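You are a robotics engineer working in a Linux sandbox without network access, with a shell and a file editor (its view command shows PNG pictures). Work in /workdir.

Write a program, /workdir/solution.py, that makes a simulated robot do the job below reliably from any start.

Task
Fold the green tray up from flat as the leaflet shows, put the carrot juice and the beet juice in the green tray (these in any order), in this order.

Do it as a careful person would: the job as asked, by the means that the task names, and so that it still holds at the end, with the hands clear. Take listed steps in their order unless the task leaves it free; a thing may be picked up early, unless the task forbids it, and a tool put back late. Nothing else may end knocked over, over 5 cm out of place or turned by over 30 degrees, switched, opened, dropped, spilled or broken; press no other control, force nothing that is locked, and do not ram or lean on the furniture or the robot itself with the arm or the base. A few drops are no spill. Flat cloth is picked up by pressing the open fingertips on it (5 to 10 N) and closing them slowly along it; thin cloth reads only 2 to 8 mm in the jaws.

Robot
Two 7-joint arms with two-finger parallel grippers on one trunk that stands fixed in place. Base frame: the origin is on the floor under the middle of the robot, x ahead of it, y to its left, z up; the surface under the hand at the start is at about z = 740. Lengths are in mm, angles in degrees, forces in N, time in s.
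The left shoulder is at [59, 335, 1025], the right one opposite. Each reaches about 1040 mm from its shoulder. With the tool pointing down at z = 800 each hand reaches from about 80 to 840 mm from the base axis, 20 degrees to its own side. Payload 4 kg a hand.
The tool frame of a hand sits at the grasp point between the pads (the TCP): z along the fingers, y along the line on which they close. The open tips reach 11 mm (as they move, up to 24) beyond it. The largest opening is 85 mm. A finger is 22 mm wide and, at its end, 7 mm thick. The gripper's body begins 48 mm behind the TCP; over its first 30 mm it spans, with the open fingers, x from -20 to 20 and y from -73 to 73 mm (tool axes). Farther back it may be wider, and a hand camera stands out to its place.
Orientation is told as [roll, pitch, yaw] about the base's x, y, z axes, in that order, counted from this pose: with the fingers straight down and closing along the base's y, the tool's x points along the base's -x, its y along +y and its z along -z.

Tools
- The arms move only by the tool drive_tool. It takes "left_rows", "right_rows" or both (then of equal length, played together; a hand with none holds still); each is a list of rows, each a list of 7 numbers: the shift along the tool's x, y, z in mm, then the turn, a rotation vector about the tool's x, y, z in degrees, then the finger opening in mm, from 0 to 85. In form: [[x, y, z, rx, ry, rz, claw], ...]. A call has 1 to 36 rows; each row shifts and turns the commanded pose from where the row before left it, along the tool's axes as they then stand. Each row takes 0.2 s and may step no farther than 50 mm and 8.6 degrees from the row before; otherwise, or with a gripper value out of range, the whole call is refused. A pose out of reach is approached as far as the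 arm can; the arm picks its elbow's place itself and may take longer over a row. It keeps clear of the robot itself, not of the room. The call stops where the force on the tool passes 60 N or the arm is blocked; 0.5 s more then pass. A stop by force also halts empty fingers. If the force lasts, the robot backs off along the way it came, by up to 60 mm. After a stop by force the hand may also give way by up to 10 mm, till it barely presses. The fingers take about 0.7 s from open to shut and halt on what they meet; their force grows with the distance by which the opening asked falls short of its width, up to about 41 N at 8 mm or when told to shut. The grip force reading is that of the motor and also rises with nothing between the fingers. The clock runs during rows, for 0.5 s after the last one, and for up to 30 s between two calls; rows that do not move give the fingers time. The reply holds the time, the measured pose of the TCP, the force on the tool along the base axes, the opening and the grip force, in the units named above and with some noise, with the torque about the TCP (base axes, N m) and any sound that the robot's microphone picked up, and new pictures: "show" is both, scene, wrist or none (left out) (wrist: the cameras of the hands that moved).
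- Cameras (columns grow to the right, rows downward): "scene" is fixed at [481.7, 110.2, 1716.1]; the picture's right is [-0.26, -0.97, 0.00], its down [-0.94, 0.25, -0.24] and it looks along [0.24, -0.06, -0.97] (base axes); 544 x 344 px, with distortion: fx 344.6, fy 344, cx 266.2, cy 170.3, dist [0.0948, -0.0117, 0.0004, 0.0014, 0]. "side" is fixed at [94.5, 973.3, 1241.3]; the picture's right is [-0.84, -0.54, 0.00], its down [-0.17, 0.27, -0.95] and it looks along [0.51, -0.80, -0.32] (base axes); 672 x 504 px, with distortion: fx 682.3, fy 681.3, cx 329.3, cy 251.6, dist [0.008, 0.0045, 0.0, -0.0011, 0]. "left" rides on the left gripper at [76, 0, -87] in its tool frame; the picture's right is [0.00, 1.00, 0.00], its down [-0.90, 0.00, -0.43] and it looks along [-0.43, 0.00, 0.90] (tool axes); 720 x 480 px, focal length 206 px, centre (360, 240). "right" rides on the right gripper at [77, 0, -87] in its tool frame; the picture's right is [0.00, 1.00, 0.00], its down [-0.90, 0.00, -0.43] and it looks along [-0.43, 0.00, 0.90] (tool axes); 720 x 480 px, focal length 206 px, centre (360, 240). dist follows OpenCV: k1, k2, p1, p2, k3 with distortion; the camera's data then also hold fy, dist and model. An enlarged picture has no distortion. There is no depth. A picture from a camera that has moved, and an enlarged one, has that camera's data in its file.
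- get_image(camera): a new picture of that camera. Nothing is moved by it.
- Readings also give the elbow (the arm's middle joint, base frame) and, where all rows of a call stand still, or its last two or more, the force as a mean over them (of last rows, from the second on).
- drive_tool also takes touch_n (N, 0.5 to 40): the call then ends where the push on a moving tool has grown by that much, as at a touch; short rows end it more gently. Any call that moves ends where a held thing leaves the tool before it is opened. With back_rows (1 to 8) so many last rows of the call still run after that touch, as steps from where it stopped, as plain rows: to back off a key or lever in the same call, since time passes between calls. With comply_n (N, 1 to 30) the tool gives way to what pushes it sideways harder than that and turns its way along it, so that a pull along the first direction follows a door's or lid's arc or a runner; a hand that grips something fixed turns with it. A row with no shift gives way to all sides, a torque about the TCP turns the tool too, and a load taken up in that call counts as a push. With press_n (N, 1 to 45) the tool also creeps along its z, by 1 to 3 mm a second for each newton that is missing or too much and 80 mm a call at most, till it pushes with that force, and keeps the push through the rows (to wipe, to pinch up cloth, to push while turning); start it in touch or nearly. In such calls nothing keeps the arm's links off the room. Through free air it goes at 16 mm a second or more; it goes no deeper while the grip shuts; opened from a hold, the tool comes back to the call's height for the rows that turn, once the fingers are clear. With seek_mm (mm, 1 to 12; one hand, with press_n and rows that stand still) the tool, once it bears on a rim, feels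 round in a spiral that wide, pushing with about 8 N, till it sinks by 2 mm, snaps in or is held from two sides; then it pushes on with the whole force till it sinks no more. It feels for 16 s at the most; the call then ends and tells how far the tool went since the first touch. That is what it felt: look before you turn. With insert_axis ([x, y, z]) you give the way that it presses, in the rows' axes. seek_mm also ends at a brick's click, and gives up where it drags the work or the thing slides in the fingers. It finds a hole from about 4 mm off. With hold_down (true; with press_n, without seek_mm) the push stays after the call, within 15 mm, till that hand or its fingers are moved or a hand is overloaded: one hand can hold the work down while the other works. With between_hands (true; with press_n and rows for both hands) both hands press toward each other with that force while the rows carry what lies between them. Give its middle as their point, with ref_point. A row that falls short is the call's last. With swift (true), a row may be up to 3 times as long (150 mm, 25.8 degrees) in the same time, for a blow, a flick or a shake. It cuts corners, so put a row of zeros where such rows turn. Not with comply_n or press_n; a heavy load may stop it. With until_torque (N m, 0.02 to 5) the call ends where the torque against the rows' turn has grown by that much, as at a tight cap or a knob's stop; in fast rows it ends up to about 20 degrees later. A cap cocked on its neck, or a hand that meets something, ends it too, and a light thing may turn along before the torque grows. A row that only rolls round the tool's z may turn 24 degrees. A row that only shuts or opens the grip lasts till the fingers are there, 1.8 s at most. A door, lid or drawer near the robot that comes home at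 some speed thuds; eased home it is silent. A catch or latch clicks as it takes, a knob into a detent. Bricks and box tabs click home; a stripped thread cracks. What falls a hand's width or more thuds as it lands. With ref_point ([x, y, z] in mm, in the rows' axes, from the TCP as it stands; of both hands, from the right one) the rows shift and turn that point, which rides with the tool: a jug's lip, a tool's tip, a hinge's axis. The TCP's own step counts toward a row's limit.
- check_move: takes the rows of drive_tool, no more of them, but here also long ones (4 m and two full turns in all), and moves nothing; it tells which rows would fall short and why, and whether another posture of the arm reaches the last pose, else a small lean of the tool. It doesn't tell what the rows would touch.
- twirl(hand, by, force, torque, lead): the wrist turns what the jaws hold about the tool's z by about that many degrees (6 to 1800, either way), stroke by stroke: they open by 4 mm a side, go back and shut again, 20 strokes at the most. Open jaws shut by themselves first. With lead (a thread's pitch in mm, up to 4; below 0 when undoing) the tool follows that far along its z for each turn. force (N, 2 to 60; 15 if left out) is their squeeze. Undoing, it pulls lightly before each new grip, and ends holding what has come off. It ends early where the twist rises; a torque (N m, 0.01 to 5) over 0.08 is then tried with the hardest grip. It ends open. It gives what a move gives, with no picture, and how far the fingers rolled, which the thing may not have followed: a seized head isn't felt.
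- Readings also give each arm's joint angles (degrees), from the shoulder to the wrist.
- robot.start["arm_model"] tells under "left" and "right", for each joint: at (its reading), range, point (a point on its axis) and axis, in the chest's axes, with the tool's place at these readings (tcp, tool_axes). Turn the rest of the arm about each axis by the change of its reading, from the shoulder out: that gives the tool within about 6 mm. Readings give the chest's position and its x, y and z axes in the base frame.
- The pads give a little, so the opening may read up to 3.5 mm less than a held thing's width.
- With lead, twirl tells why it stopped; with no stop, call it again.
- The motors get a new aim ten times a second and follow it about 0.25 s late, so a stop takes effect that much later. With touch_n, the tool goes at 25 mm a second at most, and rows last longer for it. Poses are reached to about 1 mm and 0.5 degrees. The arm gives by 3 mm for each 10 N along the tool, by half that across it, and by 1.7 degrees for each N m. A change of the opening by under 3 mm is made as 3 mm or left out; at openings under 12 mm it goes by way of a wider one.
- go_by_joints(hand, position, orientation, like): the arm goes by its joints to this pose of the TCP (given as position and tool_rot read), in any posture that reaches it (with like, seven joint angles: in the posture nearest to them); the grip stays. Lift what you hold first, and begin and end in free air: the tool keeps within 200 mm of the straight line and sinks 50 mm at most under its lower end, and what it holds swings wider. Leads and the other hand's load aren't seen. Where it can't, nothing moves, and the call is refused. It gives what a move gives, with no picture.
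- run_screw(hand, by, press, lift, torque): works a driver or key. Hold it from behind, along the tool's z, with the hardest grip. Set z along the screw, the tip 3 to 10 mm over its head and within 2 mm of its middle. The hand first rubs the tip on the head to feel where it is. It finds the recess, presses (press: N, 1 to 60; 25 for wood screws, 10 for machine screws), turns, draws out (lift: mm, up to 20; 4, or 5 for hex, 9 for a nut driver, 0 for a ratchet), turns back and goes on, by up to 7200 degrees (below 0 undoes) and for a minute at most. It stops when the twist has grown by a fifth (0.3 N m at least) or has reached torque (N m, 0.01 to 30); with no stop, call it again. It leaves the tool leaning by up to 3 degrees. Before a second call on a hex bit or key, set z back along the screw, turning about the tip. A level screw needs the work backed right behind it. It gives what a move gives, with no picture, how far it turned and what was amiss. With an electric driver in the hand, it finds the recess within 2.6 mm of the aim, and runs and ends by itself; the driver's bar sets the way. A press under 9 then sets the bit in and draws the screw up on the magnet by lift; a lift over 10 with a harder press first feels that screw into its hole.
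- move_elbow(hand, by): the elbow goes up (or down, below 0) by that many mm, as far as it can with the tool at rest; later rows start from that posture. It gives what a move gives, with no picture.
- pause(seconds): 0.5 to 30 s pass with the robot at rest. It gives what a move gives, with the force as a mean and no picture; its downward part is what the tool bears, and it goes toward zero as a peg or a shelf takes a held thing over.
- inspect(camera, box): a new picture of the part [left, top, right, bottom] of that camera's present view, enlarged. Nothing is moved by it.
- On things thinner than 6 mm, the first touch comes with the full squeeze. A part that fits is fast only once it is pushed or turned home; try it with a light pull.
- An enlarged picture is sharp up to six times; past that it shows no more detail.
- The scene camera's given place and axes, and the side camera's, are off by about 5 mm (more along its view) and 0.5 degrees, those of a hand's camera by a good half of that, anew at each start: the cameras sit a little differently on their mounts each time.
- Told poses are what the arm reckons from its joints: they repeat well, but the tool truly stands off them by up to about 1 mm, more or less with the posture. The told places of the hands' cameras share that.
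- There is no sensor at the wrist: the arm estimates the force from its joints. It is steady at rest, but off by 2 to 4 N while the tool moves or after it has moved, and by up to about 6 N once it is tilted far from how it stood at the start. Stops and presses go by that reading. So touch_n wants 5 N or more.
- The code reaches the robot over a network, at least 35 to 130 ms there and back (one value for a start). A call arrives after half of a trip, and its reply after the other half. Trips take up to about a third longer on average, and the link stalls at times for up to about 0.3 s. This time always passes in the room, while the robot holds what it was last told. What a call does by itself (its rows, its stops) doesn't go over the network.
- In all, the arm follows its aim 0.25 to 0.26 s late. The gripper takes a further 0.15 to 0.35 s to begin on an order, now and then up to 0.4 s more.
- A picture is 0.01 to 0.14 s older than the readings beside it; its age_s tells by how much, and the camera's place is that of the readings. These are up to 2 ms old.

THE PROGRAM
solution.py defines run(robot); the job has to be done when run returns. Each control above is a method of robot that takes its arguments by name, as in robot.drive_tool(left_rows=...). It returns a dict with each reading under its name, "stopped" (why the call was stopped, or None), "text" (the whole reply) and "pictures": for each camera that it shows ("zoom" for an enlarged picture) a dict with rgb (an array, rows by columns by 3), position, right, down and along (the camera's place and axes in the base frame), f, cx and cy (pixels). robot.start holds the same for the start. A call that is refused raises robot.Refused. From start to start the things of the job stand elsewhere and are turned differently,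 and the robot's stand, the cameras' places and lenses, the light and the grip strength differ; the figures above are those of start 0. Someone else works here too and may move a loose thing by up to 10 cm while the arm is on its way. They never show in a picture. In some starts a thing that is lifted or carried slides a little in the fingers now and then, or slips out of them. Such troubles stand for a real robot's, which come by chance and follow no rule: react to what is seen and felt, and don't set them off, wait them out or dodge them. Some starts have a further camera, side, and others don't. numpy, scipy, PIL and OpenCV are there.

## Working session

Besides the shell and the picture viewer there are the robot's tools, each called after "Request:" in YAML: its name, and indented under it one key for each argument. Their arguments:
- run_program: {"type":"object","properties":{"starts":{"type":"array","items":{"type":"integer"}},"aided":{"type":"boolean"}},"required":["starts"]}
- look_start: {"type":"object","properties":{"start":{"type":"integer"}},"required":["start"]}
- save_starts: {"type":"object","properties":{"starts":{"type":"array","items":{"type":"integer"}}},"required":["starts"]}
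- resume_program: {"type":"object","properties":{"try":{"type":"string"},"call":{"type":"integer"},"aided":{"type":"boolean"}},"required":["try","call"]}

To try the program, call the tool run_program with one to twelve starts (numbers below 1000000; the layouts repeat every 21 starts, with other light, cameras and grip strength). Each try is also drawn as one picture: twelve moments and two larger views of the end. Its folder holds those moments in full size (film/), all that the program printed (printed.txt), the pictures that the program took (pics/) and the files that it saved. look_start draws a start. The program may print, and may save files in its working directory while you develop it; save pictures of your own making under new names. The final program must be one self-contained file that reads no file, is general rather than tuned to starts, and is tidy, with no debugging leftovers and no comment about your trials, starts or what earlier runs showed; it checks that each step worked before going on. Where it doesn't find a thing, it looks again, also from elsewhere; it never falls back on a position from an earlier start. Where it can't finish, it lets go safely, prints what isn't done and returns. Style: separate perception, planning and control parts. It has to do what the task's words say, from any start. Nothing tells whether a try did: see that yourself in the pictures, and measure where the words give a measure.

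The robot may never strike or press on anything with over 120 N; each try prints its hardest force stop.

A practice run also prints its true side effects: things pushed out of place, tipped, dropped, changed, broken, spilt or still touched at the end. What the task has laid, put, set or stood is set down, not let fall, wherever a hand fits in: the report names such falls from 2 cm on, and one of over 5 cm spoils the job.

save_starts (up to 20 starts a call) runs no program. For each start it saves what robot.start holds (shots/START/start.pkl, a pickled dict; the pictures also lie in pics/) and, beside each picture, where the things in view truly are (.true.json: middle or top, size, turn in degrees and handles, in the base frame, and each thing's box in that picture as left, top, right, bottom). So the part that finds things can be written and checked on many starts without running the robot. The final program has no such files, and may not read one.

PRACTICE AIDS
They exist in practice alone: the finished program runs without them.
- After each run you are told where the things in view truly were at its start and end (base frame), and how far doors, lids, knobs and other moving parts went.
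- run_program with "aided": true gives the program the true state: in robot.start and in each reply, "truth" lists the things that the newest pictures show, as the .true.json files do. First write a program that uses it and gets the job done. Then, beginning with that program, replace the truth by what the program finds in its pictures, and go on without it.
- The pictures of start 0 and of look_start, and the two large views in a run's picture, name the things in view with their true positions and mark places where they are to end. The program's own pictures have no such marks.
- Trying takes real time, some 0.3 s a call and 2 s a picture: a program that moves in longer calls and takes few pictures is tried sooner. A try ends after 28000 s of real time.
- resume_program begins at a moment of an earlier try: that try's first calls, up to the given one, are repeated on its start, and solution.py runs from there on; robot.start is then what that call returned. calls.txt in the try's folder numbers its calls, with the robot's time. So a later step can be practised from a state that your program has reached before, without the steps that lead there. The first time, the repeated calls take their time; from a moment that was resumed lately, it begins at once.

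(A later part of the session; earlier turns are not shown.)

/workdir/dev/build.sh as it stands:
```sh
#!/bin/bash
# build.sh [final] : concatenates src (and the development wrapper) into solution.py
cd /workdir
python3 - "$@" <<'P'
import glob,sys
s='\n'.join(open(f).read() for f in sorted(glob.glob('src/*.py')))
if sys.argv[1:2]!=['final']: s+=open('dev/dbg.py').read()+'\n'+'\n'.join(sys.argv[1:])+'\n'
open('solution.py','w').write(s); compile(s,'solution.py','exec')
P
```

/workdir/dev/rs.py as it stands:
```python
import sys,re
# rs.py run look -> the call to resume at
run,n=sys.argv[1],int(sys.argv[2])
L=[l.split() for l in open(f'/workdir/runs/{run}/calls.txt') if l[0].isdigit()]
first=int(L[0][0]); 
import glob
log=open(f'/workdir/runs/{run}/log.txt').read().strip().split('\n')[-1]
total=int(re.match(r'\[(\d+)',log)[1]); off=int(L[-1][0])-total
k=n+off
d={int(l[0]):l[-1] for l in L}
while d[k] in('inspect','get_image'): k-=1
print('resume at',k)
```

Request:
run_program:
  starts: [45,57,60,62,64,69,70,73,76,77]
  aided: true

```text
start 45: the program ran to its end; ended at 659 s after 375 calls; force stops 0; side effects: none; picture: runs/042_start45/film.png
truly, at the start (base frame, mm): green tray middle [623.0, 99.0, 741.0], turned 95.0 degrees; carrot juice middle [794.0, 194.0, 806.0], turned -31.0 degrees; green tray inside top [619.0, 99.0, 742.0], turned 95.0 degrees; beet juice middle [860.0, 27.0, 806.0], turned 107.0 degrees; green tray right inner wall middle [608.0, 272.0, 741.0], turned to -0.0 degrees (shut 90.0, open 0.0); juicing bowl middle [640.0, -229.0, 776.0], turned 0.0 degrees; green tray right wall top middle [611.0, 244.0, 741.0], turned to -0.0 degrees (shut 90.0, open 0.0); green tray right back ear middle [533.0,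 205.0, 741.0], turned to -0.0 degrees (shut 90.0, open 0.0); green tray right outer wall middle [613.0, 216.0, 741.0], turned to 0.0 degrees (shut 90.0, open 0.0); wiper cage middle [575.0, -363.0, 765.0], turned -90.0 degrees; green tray left inner wall middle [637.0, -73.0, 741.0], turned to -0.0 degrees (shut 90.0, open 0.0); green tray left back ear middle [552.0, -20.0, 741.0], turned to 0.0 degrees (shut 90.0, open 0.0); green tray left wall top middle [635.0, -46.0, 741.0], turned to -0.0 degrees (shut 90.0, open 0.0); green tray right front ear middle [694.0, 218.0, 741.0], turned to -0.0 degrees (shut 90.0, open 0.0); green tray left outer wall middle [633.0, -17.0, 741.0], turned to 0.0 degrees (shut 90.0, open 0.0); cone strainer middle [706.0, -362.0, 768.0], turned -90.0 degrees
truly, at the end (base frame, mm): green tray middle [554.0, 78.0, 741.0], turned 90.0 degrees; carrot juice middle [552.0, 125.0, 808.0], turned -36.0 degrees; green tray inside top [550.0, 78.0, 742.0], turned 90.0 degrees; beet juice middle [554.0, 31.0, 808.0], turned 112.0 degrees; wiper cage middle [575.0, -363.0, 765.0], turned -90.0 degrees; green tray right wall top middle [554.0, 167.0, 793.0], turned to 88.5 degrees (shut 90.0, open 0.0); green tray right back ear middle [523.0, 167.0, 765.0], turned to 89.5 degrees (shut 90.0, open 0.0); green tray right outer wall middle [554.0, 169.0, 767.0], turned to 89.5 degrees (shut 90.0, open 0.0); green tray right inner wall middle [554.0, 164.0, 768.0], turned to 90.7 degrees (shut 90.0, open 0.0); green tray right front ear middle [586.0, 167.0, 766.0], turned to 89.5 degrees (shut 90.0, open 0.0); green tray back wall middle [499.0, 78.0, 767.0], turned to 90.6 degrees (shut 90.0, open 0.0); juicing bowl middle [640.0, -229.0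, 776.0], turned 0.0 degrees; cone strainer middle [706.0, -362.0, 768.0], turned -90.0 degrees; motor base middle [615.0, -602.0, 822.0], turned -90.0 degrees; green tray front wall middle [611.0, 79.0, 767.0], turned to 89.4 degrees (shut 90.0, open 0.0); green tray left wall top middle [555.0, -10.0, 793.0], turned to 88.3 degrees (shut 90.0, open 0.0)
truly, parts that move: green tray right inner wall turns from 90 (shut) to 0 (open) degrees: -0 at the start, -0 to 105.8 on the way, 90.7 at the end; green tray right wall top turns from 90 (shut) to 0 (open) degrees: -0 at the start, -0 to 103.4 on the way, 88.5 at the end; green tray right back ear turns from 90 (shut) to 0 (open) degrees: -0 at the start, -75.7 to 163.3 on the way, 89.5 at the end; green tray right outer wall turns from 90 (shut) to 0 (open) degrees: 0 at the start, 0 to 90.5 on the way, 89.5 at the end; green tray left inner wall turns from 90 (shut) to 0 (open) degrees: -0 at the start, -0 to 107.7 on the way, 90.9 at the end; green tray left back ear turns from 90 (shut) to 0 (open) degrees: 0 at the start, -75.7 to 169.7 on the way, 89.5 at the end; green tray left wall top turns from 90 (shut) to 0 (open) degrees: -0 at the start, -0 to 103.4 on the way, 88.3 at the end; green tray right front ear turns from 90 (shut) to 0 (open) degrees: -0 at the start, -75.2 to 162.9 on the way, 89.5 at the end
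The tray is folded and holds both juices.

start 57: the program ran to its end; ended at 727 s after 425 calls; force stops 1, the hardest at 60 N; side effects: none; picture: runs/042_start57/film.png
truly, at the start (base frame, mm): green tray middle [667.0, -54.0, 741.0], turned -99.0 degrees; carrot juice middle [908.0, 96.0, 806.0], turned -71.0 degrees; green tray inside top [671.0, -54.0, 742.0], turned -99.0 degrees; beet juice middle [894.0, -10.0, 806.0], turned 97.0 degrees; green tray right front ear middle [569.0, -152.0, 741.0], turned to -0.0 degrees (shut 90.0, open 0.0); green tray left front ear middle [606.0, 71.0, 741.0], turned to -0.0 degrees (shut 90.0, open 0.0); green tray right inner wall middle [639.0, -225.0, 741.0], turned to -0.0 degrees (shut 90.0, open 0.0); green tray right wall top middle [643.0, -197.0, 741.0], turned to -0.0 degrees (shut 90.0, open 0.0); green tray left inner wall middle [695.0, 117.0, 741.0], turned to -0.0 degrees (shut 90.0, open 0.0); green tray right outer wall middle [648.0, -169.0, 741.0], turned to 0.0 degrees (shut 90.0, open 0.0); green tray left wall top middle [691.0, 90.0, 741.0], turned to -0.0 degrees (shut 90.0, open 0.0); green tray left outer wall middle [686.0, 62.0, 741.0], turned to 0.0 degrees (shut 90.0, open 0.0); juicing bowl middle [690.0, -379.0, 776.0], turned 0.0 degrees; green tray front wall middle [586.0, -40.0, 741.0], turned to -0.0 degrees (shut 90.0, open 0.0); green tray right back ear middle [728.0, -178.0, 741.0], turned to 0.0 degrees (shut 90.0, open 0.0); wiper cage middle [625.0, -513.0, 765.0], turned -90.0 degrees
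truly, at the end (base frame, mm): green tray middle [611.0, -16.0, 741.0], turned -89.0 degrees; carrot juice middle [596.0, -65.0, 808.0], turned -71.0 degrees; green tray inside top [615.0, -16.0, 742.0], turned -89.0 degrees; beet juice middle [609.0, 32.0, 808.0], turned 97.0 degrees; green tray right wall top middle [612.0, -104.0, 793.0], turned to 88.6 degrees (shut 90.0, open 0.0); wiper cage middle [625.0, -513.0, 765.0], turned -90.0 degrees; green tray right front ear middle [580.0, -105.0, 766.0], turned to 89.5 degrees (shut 90.0, open 0.0); juicing bowl middle [690.0, -379.0, 776.0], turned 0.0 degrees; green tray right outer wall middle [612.0, -107.0, 767.0], turned to 89.5 degrees (shut 90.0, open 0.0); green tray right inner wall middle [612.0, -102.0, 768.0], turned to 90.6 degrees (shut 90.0, open 0.0); green tray left wall top middle [610.0, 73.0, 793.0], turned to 88.6 degrees (shut 90.0, open 0.0); green tray left front ear middle [579.0, 73.0, 766.0], turned to 89.5 degrees (shut 90.0, open 0.0); green tray left outer wall middle [610.0, 75.0, 767.0], turned to 89.5 degrees (shut 90.0, open 0.0); green tray right back ear middle [644.0, -104.0, 766.0], turned to 89.5 degrees (shut 90.0, open 0.0); green tray left inner wall middle [610.0, 70.0, 768.0], turned to 90.6 degrees (shut 90.0, open 0.0); green tray front wall middle [555.0, -16.0, 767.0], turned to 89.4 degrees (shut 90.0, open 0.0)
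truly, parts that move: green tray right front ear turns from 90 (shut) to 0 (open) degrees: -0 at the start, -76.3 to 162.2 on the way, 89.5 at the end; green tray left front ear turns from 90 (shut) to 0 (open) degrees: -0 at the start, -76.3 to 163.7 on the way, 89.5 at the end; green tray right inner wall turns from 90 (shut) to 0 (open) degrees: -0 at the start, -0 to 105.9 on the way, 90.6 at the end; green tray right wall top turns from 90 (shut) to 0 (open) degrees: -0 at the start, -0 to 104 on the way, 88.6 at the end; green tray left inner wall turns from 90 (shut) to 0 (open) degrees: -0 at the start, -1.3 to 106.4 on the way, 90.6 at the end; green tray right outer wall turns from 90 (shut) to 0 (open) degrees: 0 at the start, 0 to 90.5 on the way, 89.5 at the end; green tray left wall top turns from 90 (shut) to 0 (open) degrees: -0 at the start, -0.9 to 103.8 on the way, 88.6 at the end; green tray left outer wall turns from 90 (shut) to 0 (open) degrees: 0 at the start, 0 to 90.5 on the way, 89.5 at the end
Could not raise the near wall yet: stopped in row 21 (right hand): the force on the tool passed its limit at 60 N (the readings are from after the stop); the commanded pose is now the measured one.
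The tray is folded and holds both juices.

start 60: the program ran to its end; ended at 661 s after 370 calls; force stops 0; side effects: none; picture: runs/042_start60/film.png
truly, at the start (base frame, mm): green tray middle [672.0, 78.0, 741.0], turned -97.0 degrees; carrot juice middle [849.0, 94.0, 806.0], turned -85.0 degrees; green tray inside top [675.0, 77.0, 742.0], turned -97.0 degrees; beet juice middle [840.0, -119.0, 806.0], turned -163.0 degrees; green tray left front ear middle [605.0, 200.0, 741.0], turned to -0.0 degrees (shut 90.0, open 0.0); green tray front wall middle [590.0, 88.0, 741.0], turned to -0.0 degrees (shut 90.0, open 0.0); juicing bowl middle [640.0, -279.0, 776.0], turned 0.0 degrees; green tray left outer wall middle [686.0, 194.0, 741.0], turned to 0.0 degrees (shut 90.0, open 0.0); green tray left wall top middle [689.0, 222.0, 741.0], turned to -0.0 degrees (shut 90.0, open 0.0); green tray left inner wall middle [692.0, 250.0, 741.0], turned to -0.0 degrees (shut 90.0, open 0.0); green tray right inner wall middle [651.0, -94.0, 741.0], turned to -0.0 degrees (shut 90.0, open 0.0); green tray right front ear middle [578.0, -24.0, 741.0], turned to -0.0 degrees (shut 90.0, open 0.0); green tray right wall top middle [654.0, -66.0, 741.0], turned to -0.0 degrees (shut 90.0, open 0.0); wiper cage middle [575.0, -413.0, 765.0], turned -90.0 degrees; green tray right outer wall middle [657.0, -38.0, 741.0], turned to 0.0 degrees (shut 90.0, open 0.0); green tray left back ear middle [765.0, 180.0, 741.0], turned to 0.0 degrees (shut 90.0, open 0.0)
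truly, at the end (base frame, mm): green tray middle [566.0, 91.0, 741.0], turned -89.0 degrees; carrot juice middle [567.0, 44.0, 808.0], turned -86.0 degrees; green tray inside top [570.0, 91.0, 742.0], turned -89.0 degrees; beet juice middle [569.0, 138.0, 808.0], turned -178.0 degrees; green tray left wall top middle [564.0, 180.0, 793.0], turned to 88.9 degrees (shut 90.0, open 0.0); wiper cage middle [575.0, -413.0, 765.0], turned -90.0 degrees; green tray left front ear middle [532.0, 179.0, 766.0], turned to 89.5 degrees (shut 90.0, open 0.0); green tray left outer wall middle [564.0, 182.0, 767.0], turned to 89.5 degrees (shut 90.0, open 0.0); green tray left inner wall middle [564.0, 177.0, 767.0], turned to 90.3 degrees (shut 90.0, open 0.0); green tray left back ear middle [596.0, 180.0, 766.0], turned to 89.5 degrees (shut 90.0, open 0.0); juicing bowl middle [640.0, -279.0, 776.0], turned 0.0 degrees; green tray front wall middle [509.0, 90.0, 767.0], turned to 89.4 degrees (shut 90.0, open 0.0); cone strainer middle [706.0, -412.0, 768.0], turned -90.0 degrees; green tray back wall middle [622.0, 92.0, 767.0], turned to 89.4 degrees (shut 90.0, open 0.0); green tray right wall top middle [568.0, 2.0, 793.0], turned to 88.7 degrees (shut 90.0, open 0.0); green tray right front ear middle [536.0, 2.0, 766.0], turned to 89.5 degrees (shut 90.0, open 0.0)
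truly, parts that move: green tray left front ear turns from 90 (shut) to 0 (open) degrees: -0 at the start, -75.8 to 162.7 on the way, 89.5 at the end; green tray front wall turns from 90 (shut) to 0 (open) degrees: -0 at the start, -0 to 164.7 on the way, 89.4 at the end; green tray left outer wall turns from 90 (shut) to 0 (open) degrees: 0 at the start, 0 to 90.4 on the way, 89.5 at the end; green tray left wall top turns from 90 (shut) to 0 (open) degrees: -0 at the start, -0.1 to 103.3 on the way, 88.9 at the end; green tray left inner wall turns from 90 (shut) to 0 (open) degrees: -0 at the start, -0.4 to 105.1 on the way, 90.3 at the end; green tray right inner wall turns from 90 (shut) to 0 (open) degrees: -0 at the start, -0 to 104 on the way, 90.5 at the end; green tray right front ear turns from 90 (shut) to 0 (open) degrees: -0 at the start, -75.8 to 168.3 on the way, 89.5 at the end; green tray right wall top turns from 90 (shut) to 0 (open) degrees: -0 at the start, -0 to 103.7 on the way, 88.7 at the end
The tray is folded and holds both juices.

start 62: the program ran to its end; ended at 691 s after 413 calls; force stops 0; side effects: none; picture: runs/042_start62/film.png
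truly, at the start (base frame, mm): green tray middle [643.0, 119.0, 741.0], turned 98.0 degrees; carrot juice middle [831.0, 219.0, 806.0], turned 90.0 degrees; green tray inside top [639.0, 118.0, 742.0], turned 98.0 degrees; beet juice middle [800.0, 10.0, 806.0], turned -12.0 degrees; green tray right back ear middle [548.0, 220.0, 741.0], turned to -0.0 degrees (shut 90.0, open 0.0); green tray right wall top middle [623.0, 263.0, 741.0], turned to -0.0 degrees (shut 90.0, open 0.0); green tray right inner wall middle [620.0, 291.0, 741.0], turned to -0.0 degrees (shut 90.0, open 0.0); green tray right outer wall middle [627.0, 235.0, 741.0], turned to 0.0 degrees (shut 90.0, open 0.0); green tray back wall middle [561.0, 108.0, 741.0], turned to -0.0 degrees (shut 90.0, open 0.0); green tray right front ear middle [707.0, 242.0, 741.0], turned to -0.0 degrees (shut 90.0, open 0.0); green tray front wall middle [724.0, 130.0, 741.0], turned to -0.0 degrees (shut 90.0, open 0.0); green tray left back ear middle [578.0, -4.0, 741.0], turned to 0.0 degrees (shut 90.0, open 0.0); green tray left outer wall middle [658.0, 3.0, 741.0], turned to 0.0 degrees (shut 90.0, open 0.0); juicing bowl middle [640.0, -229.0, 776.0], turned 0.0 degrees; green tray left inner wall middle [666.0, -53.0, 741.0], turned to -0.0 degrees (shut 90.0, open 0.0); green tray left wall top middle [662.0, -25.0, 741.0], turned to -0.0 degrees (shut 90.0, open 0.0)
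truly, at the end (base frame, mm): green tray middle [558.0, 74.0, 741.0], turned 89.0 degrees; carrot juice middle [560.0, 120.0, 808.0], turned 92.0 degrees; green tray inside top [554.0, 74.0, 742.0], turned 89.0 degrees; beet juice middle [557.0, 26.0, 808.0], turned -12.0 degrees; wiper cage middle [575.0, -363.0, 765.0], turned -90.0 degrees; green tray right wall top middle [560.0, 163.0, 793.0], turned to 88.9 degrees (shut 90.0, open 0.0); green tray right back ear middle [528.0, 163.0, 766.0], turned to 89.5 degrees (shut 90.0, open 0.0); green tray right outer wall middle [560.0, 165.0, 767.0], turned to 89.5 degrees (shut 90.0, open 0.0); green tray right inner wall middle [560.0, 160.0, 767.0], turned to 90.3 degrees (shut 90.0, open 0.0); green tray right front ear middle [592.0, 162.0, 765.0], turned to 89.5 degrees (shut 90.0, open 0.0); juicing bowl middle [640.0, -229.0, 776.0], turned 0.0 degrees; green tray back wall middle [502.0, 75.0, 767.0], turned to 89.4 degrees (shut 90.0, open 0.0); cone strainer middle [706.0, -362.0, 768.0], turned -90.0 degrees; motor base middle [615.0, -602.0, 822.0], turned -90.0 degrees; green tray left wall top middle [557.0, -15.0, 793.0], turned to 88.5 degrees (shut 90.0, open 0.0); green tray front wall middle [614.0, 73.0, 767.0], turned to 90.6 degrees (shut 90.0, open 0.0)
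truly, parts that move: green tray right back ear turns from 90 (shut) to 0 (open) degrees: -0 at the start, -76.2 to 158.9 on the way, 89.5 at the end; green tray right wall top turns from 90 (shut) to 0 (open) degrees: -0 at the start, -0 to 103.4 on the way, 88.9 at the end; green tray right inner wall turns from 90 (shut) to 0 (open) degrees: -0 at the start, -0 to 106.5 on the way, 90.3 at the end; green tray right outer wall turns from 90 (shut) to 0 (open) degrees: 0 at the start, 0 to 90.4 on the way, 89.5 at the end; green tray back wall turns from 90 (shut) to 0 (open) degrees: -0 at the start, -0 to 164.8 on the way, 89.4 at the end; green tray right front ear turns from 90 (shut) to 0 (open) degrees: -0 at the start, -74.6 to 162.8 on the way, 89.5 at the end; green tray front wall turns from 90 (shut) to 0 (open) degrees: -0 at the start, -0 to 164.2 on the way, 90.6 at the end; green tray left back ear turns from 90 (shut) to 0 (open) degrees: 0 at the start, -76.2 to 169.4 on the way, 89.5 at the end
The tray is folded and holds both juices.

start 64: the program ran to its end; ended at 648 s after 385 calls; force stops 0; side effects: none; picture: runs/042_start64/film.png
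truly, at the start (base frame, mm): green tray middle [674.0, -51.0, 741.0], turned -76.0 degrees; carrot juice middle [856.0, 5.0, 806.0], turned 82.0 degrees; green tray inside top [678.0, -50.0, 742.0], turned -76.0 degrees; beet juice middle [811.0, -260.0, 806.0], turned 156.0 degrees; juicing bowl middle [640.0, -379.0, 776.0], turned 0.0 degrees; green tray right front ear middle [623.0, -179.0, 741.0], turned to -0.0 degrees (shut 90.0, open 0.0); wiper cage middle [575.0, -513.0, 765.0], turned -90.0 degrees; green tray right inner wall middle [715.0, -219.0, 741.0], turned to -0.0 degrees (shut 90.0, open 0.0); green tray right wall top middle [709.0, -192.0, 741.0], turned to -0.0 degrees (shut 90.0, open 0.0); green tray right outer wall middle [702.0, -164.0, 741.0], turned to 0.0 degrees (shut 90.0, open 0.0); cone strainer middle [706.0, -512.0, 768.0], turned -90.0 degrees; green tray front wall middle [594.0, -70.0, 741.0], turned to -0.0 degrees (shut 90.0, open 0.0); green tray left front ear middle [569.0, 40.0, 741.0], turned to -0.0 degrees (shut 90.0, open 0.0); green tray right back ear middle [779.0, -141.0, 741.0], turned to 0.0 degrees (shut 90.0, open 0.0); green tray left inner wall middle [633.0, 117.0, 741.0], turned to -0.0 degrees (shut 90.0, open 0.0); green tray left wall top middle [640.0, 90.0, 741.0], turned to -0.0 degrees (shut 90.0, open 0.0)
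truly, at the end (base frame, mm): green tray middle [557.0, -72.0, 741.0], turned -90.0 degrees; carrot juice middle [557.0, -25.0, 808.0], turned 82.0 degrees; green tray inside top [561.0, -72.0, 742.0], turned -90.0 degrees; beet juice middle [557.0, -117.0, 808.0], turned 162.0 degrees; green tray right wall top middle [556.0, -161.0, 793.0], turned to 89.1 degrees (shut 90.0, open 0.0); green tray right front ear middle [525.0, -161.0, 765.0], turned to 89.5 degrees (shut 90.0, open 0.0); green tray right outer wall middle [556.0, -163.0, 767.0], turned to 89.5 degrees (shut 90.0, open 0.0); green tray right inner wall middle [556.0, -158.0, 767.0], turned to 90.1 degrees (shut 90.0, open 0.0); green tray right back ear middle [588.0, -161.0, 766.0], turned to 89.5 degrees (shut 90.0, open 0.0); wiper cage middle [575.0, -513.0, 765.0], turned -90.0 degrees; juicing bowl middle [640.0, -379.0, 776.0], turned 0.0 degrees; green tray front wall middle [501.0, -72.0, 767.0], turned to 90.6 degrees (shut 90.0, open 0.0); green tray back wall middle [613.0, -73.0, 767.0], turned to 89.3 degrees (shut 90.0, open 0.0); green tray left wall top middle [557.0, 17.0, 793.0], turned to 89.1 degrees (shut 90.0, open 0.0); green tray left front ear middle [526.0, 17.0, 765.0], turned to 89.5 degrees (shut 90.0, open 0.0); green tray left outer wall middle [557.0, 19.0, 767.0], turned to 89.5 degrees (shut 90.0, open 0.0)
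truly, parts that move: green tray right front ear turns from 90 (shut) to 0 (open) degrees: -0 at the start, -76.2 to 168.3 on the way, 89.5 at the end; green tray right inner wall turns from 90 (shut) to 0 (open) degrees: -0 at the start, -0 to 104.7 on the way, 90.1 at the end; green tray right wall top turns from 90 (shut) to 0 (open) degrees: -0 at the start, -0 to 104.5 on the way, 89.1 at the end; green tray right outer wall turns from 90 (shut) to 0 (open) degrees: 0 at the start, 0 to 90.5 on the way, 89.5 at the end; green tray front wall turns from 90 (shut) to 0 (open) degrees: -0 at the start, -0.1 to 164.8 on the way, 90.6 at the end; green tray left front ear turns from 90 (shut) to 0 (open) degrees: -0 at the start, -76.2 to 161 on the way, 89.5 at the end; green tray right back ear turns from 90 (shut) to 0 (open) degrees: 0 at the start, -75 to 172 on the way, 89.5 at the end; green tray left inner wall turns from 90 (shut) to 0 (open) degrees: -0 at the start, -0 to 105.4 on the way, 90.1 at the end
The tray is folded and holds both juices.

start 69: the program ran to its end; ended at 685 s after 378 calls; force stops 0; side effects: none; picture: runs/042_start69/film.png
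truly, at the start (base frame, mm): green tray middle [649.0, 159.0, 741.0], turned -111.0 degrees; carrot juice middle [865.0, 149.0, 806.0], turned -55.0 degrees; green tray inside top [652.0, 157.0, 742.0], turned -111.0 degrees; beet juice middle [875.0, 15.0, 806.0], turned 28.0 degrees; green tray right inner wall middle [588.0, -3.0, 741.0], turned to -0.0 degrees (shut 90.0, open 0.0); green tray right wall top middle [597.0, 23.0, 741.0], turned to -0.0 degrees (shut 90.0, open 0.0); green tray right outer wall middle [607.0, 49.0, 741.0], turned to 0.0 degrees (shut 90.0, open 0.0); juicing bowl middle [640.0, -229.0, 776.0], turned 0.0 degrees; green tray right front ear middle [534.0, 82.0, 741.0], turned to -0.0 degrees (shut 90.0, open 0.0); green tray right back ear middle [684.0, 25.0, 741.0], turned to 0.0 degrees (shut 90.0, open 0.0); green tray front wall middle [572.0, 188.0, 741.0], turned to -0.0 degrees (shut 90.0, open 0.0); green tray left front ear middle [613.0, 293.0, 741.0], turned to -0.0 degrees (shut 90.0, open 0.0); wiper cage middle [575.0, -363.0, 765.0], turned -90.0 degrees; green tray left outer wall middle [690.0, 268.0, 741.0], turned to 0.0 degrees (shut 90.0, open 0.0); green tray left wall top middle [700.0, 295.0, 741.0], turned to -0.0 degrees (shut 90.0, open 0.0); green tray back wall middle [726.0, 130.0, 741.0], turned to -0.0 degrees (shut 90.0, open 0.0)
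truly, at the end (base frame, mm): green tray middle [545.0, 132.0, 741.0], turned -85.0 degrees; carrot juice middle [545.0, 176.0, 808.0], turned -55.0 degrees; green tray inside top [549.0, 132.0, 742.0], turned -85.0 degrees; beet juice middle [545.0, 85.0, 808.0], turned 32.0 degrees; green tray left wall top middle [538.0, 220.0, 793.0], turned to 89.0 degrees (shut 90.0, open 0.0); green tray left front ear middle [506.0, 217.0, 766.0], turned to 89.5 degrees (shut 90.0, open 0.0); green tray left outer wall middle [537.0, 222.0, 767.0], turned to 89.5 degrees (shut 90.0, open 0.0); wiper cage middle [575.0, -363.0, 765.0], turned -90.0 degrees; green tray left inner wall middle [538.0, 217.0, 767.0], turned to 90.2 degrees (shut 90.0, open 0.0); green tray left back ear middle [569.0, 223.0, 766.0], turned to 89.5 degrees (shut 90.0, open 0.0); green tray front wall middle [489.0, 127.0, 767.0], turned to 89.4 degrees (shut 90.0, open 0.0); juicing bowl middle [640.0, -229.0, 776.0], turned 0.0 degrees; green tray back wall middle [601.0, 136.0, 767.0], turned to 89.4 degrees (shut 90.0, open 0.0); cone strainer middle [706.0, -362.0, 768.0], turned -90.0 degrees; green tray right wall top middle [553.0, 43.0, 793.0], turned to 88.7 degrees (shut 90.0, open 0.0); green tray right front ear middle [521.0, 41.0, 766.0], turned to 89.5 degrees (shut 90.0, open 0.0)
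truly, parts that move: green tray right inner wall turns from 90 (shut) to 0 (open) degrees: -0 at the start, -0 to 104.8 on the way, 90.5 at the end; green tray right wall top turns from 90 (shut) to 0 (open) degrees: -0 at the start, -0 to 104.3 on the way, 88.7 at the end; green tray right outer wall turns from 90 (shut) to 0 (open) degrees: 0 at the start, 0 to 90.5 on the way, 89.5 at the end; green tray right front ear turns from 90 (shut) to 0 (open) degrees: -0 at the start, -76.2 to 170.9 on the way, 89.5 at the end; green tray right back ear turns from 90 (shut) to 0 (open) degrees: 0 at the start, -75.4 to 172 on the way, 89.5 at the end; green tray front wall turns from 90 (shut) to 0 (open) degrees: -0 at the start, -0.2 to 164.8 on the way, 89.4 at the end; green tray left front ear turns from 90 (shut) to 0 (open) degrees: -0 at the start, -76.2 to 159.5 on the way, 89.5 at the end; green tray left outer wall turns from 90 (shut) to 0 (open) degrees: 0 at the start, 0 to 90.4 on the way, 89.5 at the end
The tray is folded and holds both juices.

start 70: the program ran to its end; ended at 671 s after 366 calls; force stops 0; side effects: none; picture: runs/042_start70/film.png
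truly, at the start (base frame, mm): green tray middle [568.0, -113.0, 741.0], turned -81.0 degrees; carrot juice middle [543.0, 108.0, 806.0], turned 129.0 degrees; green tray inside top [572.0, -113.0, 742.0], turned -81.0 degrees; beet juice middle [678.0, 53.0, 806.0], turned -110.0 degrees; green tray left inner wall middle [542.0, 58.0, 741.0], turned to -0.0 degrees (shut 90.0, open 0.0); green tray left wall top middle [546.0, 30.0, 741.0], turned to -0.0 degrees (shut 90.0, open 0.0); green tray left outer wall middle [551.0, 2.0, 741.0], turned to 0.0 degrees (shut 90.0, open 0.0); green tray left front ear middle [472.0, -14.0, 741.0], turned to -0.0 degrees (shut 90.0, open 0.0); green tray right front ear middle [505.0, -237.0, 741.0], turned to 0.0 degrees (shut 90.0, open 0.0); green tray left back ear middle [631.0, 10.0, 741.0], turned to 0.0 degrees (shut 90.0, open 0.0); card tray leaflet middle [803.0, 175.0, 873.0], turned -39.0 degrees; green tray right outer wall middle [585.0, -229.0, 741.0], turned to 0.0 degrees (shut 90.0, open 0.0); green tray right wall top middle [590.0, -257.0, 741.0], turned to -0.0 degrees (shut 90.0, open 0.0); green tray front wall middle [487.0, -125.0, 741.0], turned to -0.0 degrees (shut 90.0, open 0.0); green tray right inner wall middle [594.0, -285.0, 741.0], turned to -0.0 degrees (shut 90.0, open 0.0); green tray right back ear middle [664.0, -213.0, 741.0], turned to -0.0 degrees (shut 90.0, open 0.0)
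truly, at the end (base frame, mm): green tray middle [494.0, -130.0, 741.0], turned -75.0 degrees; carrot juice middle [482.0, -82.0, 808.0], turned 129.0 degrees; green tray inside top [498.0, -129.0, 742.0], turned -75.0 degrees; beet juice middle [507.0, -174.0, 808.0], turned -105.0 degrees; green tray right wall top middle [516.0, -216.0, 793.0], turned to 88.6 degrees (shut 90.0, open 0.0); green tray right front ear middle [485.0, -224.0, 766.0], turned to 89.5 degrees (shut 90.0, open 0.0); green tray right outer wall middle [517.0, -218.0, 767.0], turned to 89.5 degrees (shut 90.0, open 0.0); green tray right inner wall middle [515.0, -213.0, 768.0], turned to 90.6 degrees (shut 90.0, open 0.0); green tray right back ear middle [547.0, -208.0, 766.0], turned to 89.5 degrees (shut 90.0, open 0.0); green tray front wall middle [439.0, -144.0, 767.0], turned to 89.4 degrees (shut 90.0, open 0.0); green tray back wall middle [548.0, -116.0, 767.0], turned to 89.4 degrees (shut 90.0, open 0.0); green tray left wall top middle [471.0, -44.0, 793.0], turned to 89.1 degrees (shut 90.0, open 0.0); green tray left front ear middle [441.0, -52.0, 766.0], turned to 89.5 degrees (shut 90.0, open 0.0); green tray left inner wall middle [472.0, -47.0, 767.0], turned to 90.1 degrees (shut 90.0, open 0.0); green tray left outer wall middle [471.0, -42.0, 767.0], turned to 89.5 degrees (shut 90.0, open 0.0); green tray left back ear middle [502.0, -36.0, 766.0], turned to 89.5 degrees (shut 90.0, open 0.0)
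truly, parts that move: green tray left inner wall turns from 90 (shut) to 0 (open) degrees: -0 at the start, -0 to 100 on the way, 90.1 at the end; green tray left wall top turns from 90 (shut) to 0 (open) degrees: -0 at the start, -0 to 104.2 on the way, 89.1 at the end; green tray left outer wall turns from 90 (shut) to 0 (open) degrees: 0 at the start, 0 to 90.5 on the way, 89.5 at the end; green tray left front ear turns from 90 (shut) to 0 (open) degrees: -0 at the start, -76.2 to 162.4 on the way, 89.5 at the end; green tray right front ear turns from 90 (shut) to 0 (open) degrees: 0 at the start, -76.2 to 172 on the way, 89.5 at the end; green tray left back ear turns from 90 (shut) to 0 (open) degrees: 0 at the start, -75.8 to 160.7 on the way, 89.5 at the end; green tray right outer wall turns from 90 (shut) to 0 (open) degrees: 0 at the start, 0 to 90.4 on the way, 89.5 at the end; green tray right wall top turns from 90 (shut) to 0 (open) degrees: -0 at the start, -0 to 104 on the way, 88.6 at the end
The tray is folded and holds both juices.

start 73: the program ran to its end; ended at 787 s after 431 calls; force stops 1, the hardest at 60 N; side effects: none; picture: runs/042_start73/film.png
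truly, at the start (base frame, mm): green tray middle [659.0, -50.0, 741.0], turned -62.0 degrees; carrot juice middle [886.0, 129.0, 806.0], turned -114.0 degrees; green tray inside top [662.0, -48.0, 742.0], turned -62.0 degrees; beet juice middle [891.0, -93.0, 806.0], turned -107.0 degrees; green tray left inner wall middle [577.0, 103.0, 741.0], turned to -0.0 degrees (shut 90.0, open 0.0); green tray left wall top middle [590.0, 78.0, 741.0], turned to -0.0 degrees (shut 90.0, open 0.0); green tray left outer wall middle [603.0, 53.0, 741.0], turned to 0.0 degrees (shut 90.0, open 0.0); green tray left front ear middle [535.0, 11.0, 741.0], turned to -0.0 degrees (shut 90.0, open 0.0); green tray left back ear middle [676.0, 88.0, 741.0], turned to 0.0 degrees (shut 90.0, open 0.0); green tray right front ear middle [642.0, -187.0, 741.0], turned to -0.0 degrees (shut 90.0, open 0.0); green tray front wall middle [587.0, -89.0, 741.0], turned to -0.0 degrees (shut 90.0, open 0.0); juicing bowl middle [690.0, -329.0, 776.0], turned 0.0 degrees; green tray right outer wall middle [714.0, -153.0, 741.0], turned to 0.0 degrees (shut 90.0, open 0.0); green tray right wall top middle [728.0, -178.0, 741.0], turned to -0.0 degrees (shut 90.0, open 0.0); green tray right inner wall middle [741.0, -202.0, 741.0], turned to -0.0 degrees (shut 90.0, open 0.0); wiper cage middle [625.0, -463.0, 765.0], turned -90.0 degrees
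truly, at the end (base frame, mm): green tray middle [609.0, 39.0, 741.0], turned -93.0 degrees; carrot juice middle [608.0, 85.0, 808.0], turned -113.0 degrees; green tray inside top [613.0, 39.0, 742.0], turned -93.0 degrees; beet juice middle [608.0, -6.0, 808.0], turned -102.0 degrees; wiper cage middle [625.0, -463.0, 765.0], turned -90.0 degrees; green tray left wall top middle [613.0, 128.0, 793.0], turned to 88.6 degrees (shut 90.0, open 0.0); green tray left front ear middle [581.0, 130.0, 765.0], turned to 89.5 degrees (shut 90.0, open 0.0); green tray left outer wall middle [613.0, 130.0, 767.0], turned to 89.5 degrees (shut 90.0, open 0.0); green tray left inner wall middle [613.0, 125.0, 768.0], turned to 90.6 degrees (shut 90.0, open 0.0); juicing bowl middle [690.0, -329.0, 776.0], turned 0.0 degrees; green tray left back ear middle [644.0, 126.0, 765.0], turned to 89.5 degrees (shut 90.0, open 0.0); green tray right wall top middle [604.0, -49.0, 793.0], turned to 88.8 degrees (shut 90.0, open 0.0); green tray front wall middle [553.0, 42.0, 767.0], turned to 89.7 degrees (shut 90.0, open 0.0); green tray right front ear middle [573.0, -47.0, 765.0], turned to 89.5 degrees (shut 90.0, open 0.0); green tray right outer wall middle [604.0, -51.0, 767.0], turned to 89.5 degrees (shut 90.0, open 0.0); green tray right inner wall middle [604.0, -46.0, 767.0], turned to 90.4 degrees (shut 90.0, open 0.0)
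truly, parts that move: green tray left inner wall turns from 90 (shut) to 0 (open) degrees: -0 at the start, -0.3 to 108.3 on the way, 90.6 at the end; green tray left wall top turns from 90 (shut) to 0 (open) degrees: -0 at the start, -0.5 to 104.5 on the way, 88.6 at the end; green tray left outer wall turns from 90 (shut) to 0 (open) degrees: 0 at the start, 0 to 90.5 on the way, 89.5 at the end; green tray left front ear turns from 90 (shut) to 0 (open) degrees: -0 at the start, -77.2 to 164.2 on the way, 89.5 at the end; green tray left back ear turns from 90 (shut) to 0 (open) degrees: 0 at the start, -76.7 to 161.3 on the way, 89.5 at the end; green tray right front ear turns from 90 (shut) to 0 (open) degrees: -0 at the start, -77.2 to 166.1 on the way, 89.5 at the end; green tray front wall turns from 90 (shut) to 0 (open) degrees: -0 at the start, -0 to 165.1 on the way, 89.7 at the end; green tray right outer wall turns from 90 (shut) to 0 (open) degrees: 0 at the start, 0 to 90.5 on the way, 89.5 at the end
Could not raise the near wall yet: stopped in row 21 (left hand): the force on the tool passed its limit at 60 N (the readings are from after the stop); the commanded pose is now the measured one.
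The tray is folded and holds both juices.

start 76: the program ran to its end; ended at 680 s after 379 calls; force stops 0; side effects: none; picture: runs/042_start76/film.png
truly, at the start (base frame, mm): green tray middle [629.0, -70.0, 741.0], turned -64.0 degrees; carrot juice middle [791.0, -39.0, 806.0], turned -174.0 degrees; green tray inside top [632.0, -69.0, 742.0], turned -64.0 degrees; beet juice middle [869.0, -277.0, 806.0], turned 91.0 degrees; green tray left inner wall middle [552.0, 85.0, 741.0], turned to -0.0 degrees (shut 90.0, open 0.0); green tray left front ear middle [507.0, -5.0, 741.0], turned to -0.0 degrees (shut 90.0, open 0.0); green tray left wall top middle [564.0, 60.0, 741.0], turned to -0.0 degrees (shut 90.0, open 0.0); green tray left outer wall middle [577.0, 35.0, 741.0], turned to 0.0 degrees (shut 90.0, open 0.0); green tray left back ear middle [651.0, 67.0, 741.0], turned to 0.0 degrees (shut 90.0, open 0.0); juicing bowl middle [640.0, -379.0, 776.0], turned 0.0 degrees; green tray front wall middle [555.0, -107.0, 741.0], turned to -0.0 degrees (shut 90.0, open 0.0); green tray right front ear middle [607.0, -207.0, 741.0], turned to -0.0 degrees (shut 90.0, open 0.0); wiper cage middle [575.0, -513.0, 765.0], turned -90.0 degrees; green tray back wall middle [702.0, -34.0, 741.0], turned to -0.0 degrees (shut 90.0, open 0.0); green tray right wall top middle [693.0, -201.0, 741.0], turned to -0.0 degrees (shut 90.0, open 0.0); green tray right outer wall middle [681.0, -175.0, 741.0], turned to 0.0 degrees (shut 90.0, open 0.0)
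truly, at the end (base frame, mm): green tray middle [536.0, 41.0, 741.0], turned -85.0 degrees; carrot juice middle [539.0, -9.0, 808.0], turned -174.0 degrees; green tray inside top [540.0, 41.0, 742.0], turned -85.0 degrees; beet juice middle [532.0, 88.0, 808.0], turned 91.0 degrees; green tray left wall top middle [528.0, 129.0, 793.0], turned to 88.3 degrees (shut 90.0, open 0.0); green tray left front ear middle [497.0, 126.0, 765.0], turned to 89.5 degrees (shut 90.0, open 0.0); green tray left outer wall middle [527.0, 131.0, 767.0], turned to 89.5 degrees (shut 90.0, open 0.0); green tray left inner wall middle [528.0, 126.0, 768.0], turned to 90.9 degrees (shut 90.0, open 0.0); wiper cage middle [575.0, -513.0, 765.0], turned -90.0 degrees; green tray left back ear middle [559.0, 132.0, 766.0], turned to 89.5 degrees (shut 90.0, open 0.0); juicing bowl middle [640.0, -379.0, 776.0], turned 0.0 degrees; green tray right wall top middle [544.0, -48.0, 793.0], turned to 88.5 degrees (shut 90.0, open 0.0); green tray right front ear middle [513.0, -50.0, 765.0], turned to 89.5 degrees (shut 90.0, open 0.0); green tray front wall middle [480.0, 36.0, 767.0], turned to 90.6 degrees (shut 90.0, open 0.0); green tray right outer wall middle [544.0, -50.0, 767.0], turned to 89.5 degrees (shut 90.0, open 0.0); green tray right inner wall middle [543.0, -45.0, 768.0], turned to 90.7 degrees (shut 90.0, open 0.0)
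truly, parts that move: green tray left inner wall turns from 90 (shut) to 0 (open) degrees: -0 at the start, -0 to 106.7 on the way, 90.9 at the end; green tray left front ear turns from 90 (shut) to 0 (open) degrees: -0 at the start, -76.6 to 162.6 on the way, 89.5 at the end; green tray left wall top turns from 90 (shut) to 0 (open) degrees: -0 at the start, -0.1 to 103.9 on the way, 88.3 at the end; green tray left outer wall turns from 90 (shut) to 0 (open) degrees: 0 at the start, 0 to 90.5 on the way, 89.5 at the end; green tray left back ear turns from 90 (shut) to 0 (open) degrees: 0 at the start, -74.9 to 161.1 on the way, 89.5 at the end; green tray front wall turns from 90 (shut) to 0 (open) degrees: -0 at the start, -0.2 to 165 on the way, 90.6 at the end; green tray right front ear turns from 90 (shut) to 0 (open) degrees: -0 at the start, -76.6 to 168.4 on the way, 89.5 at the end; green tray back wall turns from 90 (shut) to 0 (open) degrees: -0 at the start, -0 to 164.3 on the way, 89.4 at the end
The tray is folded and holds both juices.

start 77: the program ran to its end; ended at 661 s after 360 calls; force stops 0; side effects: none; picture: runs/042_start77/film.png
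truly, at the start (base frame, mm): green tray middle [647.0, -115.0, 741.0], turned -56.0 degrees; carrot juice middle [771.0, 84.0, 806.0], turned 145.0 degrees; green tray inside top [651.0, -113.0, 742.0], turned -56.0 degrees; beet juice middle [827.0, -75.0, 806.0], turned -71.0 degrees; green tray left inner wall middle [550.0, 28.0, 741.0], turned to -0.0 degrees (shut 90.0, open 0.0); green tray left wall top middle [566.0, 5.0, 741.0], turned to -0.0 degrees (shut 90.0, open 0.0); green tray left outer wall middle [582.0, -18.0, 741.0], turned to 0.0 degrees (shut 90.0, open 0.0); green tray left front ear middle [517.0, -67.0, 741.0], turned to -0.0 degrees (shut 90.0, open 0.0); green tray front wall middle [579.0, -161.0, 741.0], turned to -0.0 degrees (shut 90.0, open 0.0); green tray left back ear middle [651.0, 24.0, 741.0], turned to 0.0 degrees (shut 90.0, open 0.0); green tray right front ear middle [644.0, -253.0, 741.0], turned to -0.0 degrees (shut 90.0, open 0.0); juicing bowl middle [640.0, -379.0, 776.0], turned 0.0 degrees; green tray right outer wall middle [713.0, -212.0, 741.0], turned to 0.0 degrees (shut 90.0, open 0.0); green tray back wall middle [715.0, -69.0, 741.0], turned to -0.0 degrees (shut 90.0, open 0.0)
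truly, at the end (base frame, mm): green tray middle [561.0, -26.0, 741.0], turned -74.0 degrees; carrot juice middle [548.0, 17.0, 808.0], turned 145.0 degrees; green tray inside top [565.0, -24.0, 742.0], turned -74.0 degrees; beet juice middle [575.0, -69.0, 808.0], turned -73.0 degrees; wiper cage middle [575.0, -513.0, 765.0], turned -90.0 degrees; juicing bowl middle [640.0, -379.0, 776.0], turned 0.0 degrees; green tray right front ear middle [555.0, -120.0, 766.0], turned to 89.5 degrees (shut 90.0, open 0.0); green tray right wall top middle [586.0, -111.0, 793.0], turned to 88.9 degrees (shut 90.0, open 0.0); green tray left wall top middle [537.0, 60.0, 793.0], turned to 88.7 degrees (shut 90.0, open 0.0); green tray right outer wall middle [587.0, -113.0, 767.0], turned to 89.5 degrees (shut 90.0, open 0.0); green tray right inner wall middle [585.0, -108.0, 767.0], turned to 90.3 degrees (shut 90.0, open 0.0); green tray left outer wall middle [536.0, 62.0, 767.0], turned to 89.5 degrees (shut 90.0, open 0.0); green tray left front ear middle [506.0, 51.0, 766.0], turned to 89.5 degrees (shut 90.0, open 0.0); green tray left inner wall middle [537.0, 57.0, 768.0], turned to 90.5 degrees (shut 90.0, open 0.0); green tray front wall middle [507.0, -41.0, 767.0], turned to 89.4 degrees (shut 90.0, open 0.0); green tray left back ear middle [567.0, 68.0, 766.0], turned to 89.5 degrees (shut 90.0, open 0.0)
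truly, parts that move: green tray left inner wall turns from 90 (shut) to 0 (open) degrees: -0 at the start, -0.3 to 107.4 on the way, 90.5 at the end; green tray left wall top turns from 90 (shut) to 0 (open) degrees: -0 at the start, -0.1 to 103.6 on the way, 88.7 at the end; green tray left outer wall turns from 90 (shut) to 0 (open) degrees: 0 at the start, 0 to 90.5 on the way, 89.5 at the end; green tray left front ear turns from 90 (shut) to 0 (open) degrees: -0 at the start, -77.3 to 163.1 on the way, 89.5 at the end; green tray front wall turns from 90 (shut) to 0 (open) degrees: -0 at the start, -0 to 165.2 on the way, 89.4 at the end; green tray left back ear turns from 90 (shut) to 0 (open) degrees: 0 at the start, -74.2 to 159.8 on the way, 89.5 at the end; green tray right front ear turns from 90 (shut) to 0 (open) degrees: -0 at the start, -77.3 to 171.8 on the way, 89.5 at the end; green tray right outer wall turns from 90 (shut) to 0 (open) degrees: 0 at the start, 0 to 90.5 on the way, 89.5 at the end
The tray is folded and holds both juices.
```

```bash
cd /workdir; for s in 57 73; do grep -v bottle runs/042_start$s/log.txt | sed -n 2,14p | cut -c1-150; echo; done; grep -c "try " runs/042_*/log.txt | tr '\n' ' '; grep -h "try \|PRINT Could" runs/042_*/log.txt | cut -c1-110
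```

```text
[25|48] edges [(180, -532), (90, 154)]
[25|48] slide [667.2 -54.3 -99.6] -> [607.2  29.7 -99.6] right
[38|72]  slid [ 603.1   31.6 -100.5] err[ 0.1 -0.4 -0.5]
[38|72] raise the near wall l [ 0 -1]  m13
[57|106]   STOP stopped in row 21 (right hand): the force on the tool passed its limit at 60 N (the readin
[62|111]  tray 0.97 [ 614.1   31.5 -101.3] err[ 0.1 -0.5 -0.3] FW=77/76 LFE=-7/-6 RFE=-1/-6
[62|111] PRINT Could not raise the near wall yet: stopped in row 21 (right hand): the force on the tool passed its limit at 60 N (the readings are fro
[62|111] raise the near wall l [ 0 -1] try 1 m10
[73|136]   STOP stopped in row 5 (left hand): the held thing left the tool; the commanded pose is now the 
[81|146]  tray 0.96 [ 615.1   31.9 -101.4] err[ 0.1 -0.1 -0.4] FW=89/88 LFE=-39/-37 RFE=-39/-37
[81|146] slide [ 615.1   31.9 -101.4] -> [603.1 -76.1 -86.4] left
[95|170]  slid [597.2 -74.2 -87.7] err[ 0.2 -0.2  0.3]
[95|170] raise the far wall r [ 0 -1]  m13

[24|66] edges [(180, -530), (90, 197)]
[24|66] slide [658.  -50.1 -61.4] -> [598.   93.9 -91.4] left
[37|92]  slid [590.4  78.6 -80.6] err[-0.6 -1.4  0.4]
[37|92] raise the near wall r [ 0 -1]  m10
[56|126]   STOP stopped in row 21 (left hand): the force on the tool passed its limit at 60 N (the reading
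[61|132]  tray 0.97 [597.5  80.3 -79.4] err[-0.5 -0.7  0.6] FW=80/79 LFE=-0/-6 RFE=-8/-6
[61|132] PRINT Could not raise the near wall yet: stopped in row 21 (left hand): the force on the tool passed its limit at 60 N (the readings are from
[61|132] raise the near wall r [ 0 -1] try 1 m9
[72|154]   STOP stopped in row 5 (right hand): the held thing left the tool; the commanded pose is now the
[80|165]  tray 0.97 [597.3  79.9 -79.1] err[-1.7 -1.1  0.9] FW=91/90 LFE=-37/-37 RFE=1/-37
[80|165] slide [597.3  79.9 -79.1] -> [597.3 -28.1 -94.1] left
[95|190]  slid [606.  -25.5 -93.3] err[-1.  -0.5 -0.3]
[95|190] slide [606.  -25.5 -93.3] -> [606.   82.5 -93.3] left

runs/042_start45/log.txt:0 runs/042_start57/log.txt:1 runs/042_start60/log.txt:0 runs/042_start62/log.txt:2 runs/042_start64/log.txt:0 runs/042_start69/log.txt:1 runs/042_start70/log.txt:0 runs/042_start73/log.txt:1 runs/042_start76/log.txt:0 runs/042_start77/log.txt:0 [62|111] PRINT Could not raise the near wall yet: stopped in row 21 (right hand): the force on the tool passed
[62|111] raise the near wall l [ 0 -1] try 1 m10
[188|338] square the far wall l [ 0 -1] try 1 m14
[239|416] square the far wall l [ 0 -1] try 1 m14
[220|425] square the far wall l [ 0 -1] try 1 m14
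[61|132] PRINT Could not raise the near wall yet: stopped in row 21 (left hand): the force on the tool passed 
[61|132] raise the near wall r [ 0 -1] try 1 m9
```

```bash
cd /workdir; ls runs/042_start57 | head -12 | tr '\n' ' '; python3 dev/rs.py 042_start57 49; dev/build.sh "RESUME=('042_start57/look_049_tray.pkl',0)" "TRACE=('near wall',)" "STOP_AFTER=1" "FINE=2" "BOTH=True" "_ach=Job.achieve
def ach(s,step):
    step.tries=1; _ach(s,step)
Job.achieve=ach"
```

```text
calls.txt film film.png log.txt look_024_cal.pkl look_030_tray.pkl look_038_tray.pkl look_042_tray.pkl look_049_tray.pkl look_062_tray.pkl look_081_tray.pkl look_087_tray.pkl resume at 47
```

Request:
resume_program:
  try: "042_start57"
  call: 47
  aided: true

```text
start 57: the program ran to its end; ended at 164 s after 119 calls; force stops 0; side effects: gift is still touched; picture: runs/043_start57/film.png
truly, at the start (base frame, mm): green tray middle [667.0, -54.0, 741.0], turned -99.0 degrees; carrot juice middle [908.0, 96.0, 806.0], turned -71.0 degrees; green tray inside top [671.0, -54.0, 742.0], turned -99.0 degrees; beet juice middle [894.0, -10.0, 806.0], turned 97.0 degrees; green tray right front ear middle [569.0, -152.0, 741.0], turned to -0.0 degrees (shut 90.0, open 0.0); green tray left front ear middle [606.0, 71.0, 741.0], turned to -0.0 degrees (shut 90.0, open 0.0); green tray right inner wall middle [639.0, -225.0, 741.0], turned to -0.0 degrees (shut 90.0, open 0.0); green tray right wall top middle [643.0, -197.0, 741.0], turned to -0.0 degrees (shut 90.0, open 0.0); green tray left inner wall middle [695.0, 117.0, 741.0], turned to -0.0 degrees (shut 90.0, open 0.0); green tray right outer wall middle [648.0, -169.0, 741.0], turned to 0.0 degrees (shut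 90.0, open 0.0); green tray left wall top middle [691.0, 90.0, 741.0], turned to -0.0 degrees (shut 90.0, open 0.0); green tray left outer wall middle [686.0, 62.0, 741.0], turned to 0.0 degrees (shut 90.0, open 0.0); juicing bowl middle [690.0, -379.0, 776.0], turned 0.0 degrees; green tray front wall middle [586.0, -40.0, 741.0], turned to -0.0 degrees (shut 90.0, open 0.0); green tray right back ear middle [728.0, -178.0, 741.0], turned to 0.0 degrees (shut 90.0, open 0.0); wiper cage middle [625.0, -513.0, 765.0], turned -90.0 degrees
truly, at the end (base frame, mm): green tray middle [606.0, 33.0, 741.0], turned -101.0 degrees; carrot juice middle [908.0, 96.0, 806.0], turned -71.0 degrees; green tray inside top [610.0, 32.0, 742.0], turned -101.0 degrees; beet juice middle [894.0, -10.0, 806.0], turned 97.0 degrees; green tray back wall middle [687.0, 18.0, 741.0], turned to 0.2 degrees (shut 90.0, open 0.0); green tray right outer wall middle [584.0, -82.0, 741.0], turned to 0.0 degrees (shut 90.0, open 0.0); green tray right back ear middle [664.0, -93.0, 741.0], turned to 0.0 degrees (shut 90.0, open 0.0); green tray right wall top middle [579.0, -110.0, 741.0], turned to -0.0 degrees (shut 90.0, open 0.0); green tray front wall middle [525.0, 48.0, 741.0], turned to 0.1 degrees (shut 90.0, open 0.0); green tray right front ear middle [506.0, -63.0, 741.0], turned to 0.0 degrees (shut 90.0, open 0.0); green tray right inner wall middle [574.0, -137.0, 741.0], turned to -0.0 degrees (shut 90.0, open 0.0); green tray left outer wall middle [627.0, 148.0, 741.0], turned to 0.0 degrees (shut 90.0, open 0.0); green tray left back ear middle [706.0, 129.0, 741.0], turned to 0.0 degrees (shut 90.0, open 0.0); green tray left front ear middle [548.0, 159.0, 741.0],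 turned to 0.1 degrees (shut 90.0, open 0.0); green tray left wall top middle [633.0, 176.0, 741.0], turned to 0.0 degrees (shut 90.0, open 0.0); green tray left inner wall middle [638.0, 203.0, 741.0], turned to -0.0 degrees (shut 90.0, open 0.0)
truly, parts that move: green tray right front ear turns from 90 (shut) to 0 (open) degrees: -0 at the start, -0 to -0 on the way, 0 at the end; green tray left front ear turns from 90 (shut) to 0 (open) degrees: -0 at the start, -0 to 0.1 on the way, 0.1 at the end; green tray right inner wall turns from 90 (shut) to 0 (open) degrees: -0 at the start, -0 to -0 on the way, -0 at the end; green tray right wall top turns from 90 (shut) to 0 (open) degrees: -0 at the start, -0 to -0 on the way, -0 at the end; green tray left inner wall turns from 90 (shut) to 0 (open) degrees: -0 at the start, -0 to -0 on the way, -0 at the end; green tray right outer wall turns from 90 (shut) to 0 (open) degrees: 0 at the start, 0 to 0 on the way, 0 at the end; green tray left wall top turns from 90 (shut) to 0 (open) degrees: -0 at the start, -0 to -0 on the way, 0 at the end; green tray left outer wall turns from 90 (shut) to 0 (open) degrees: 0 at the start, 0 to 0 on the way, 0 at the end
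```

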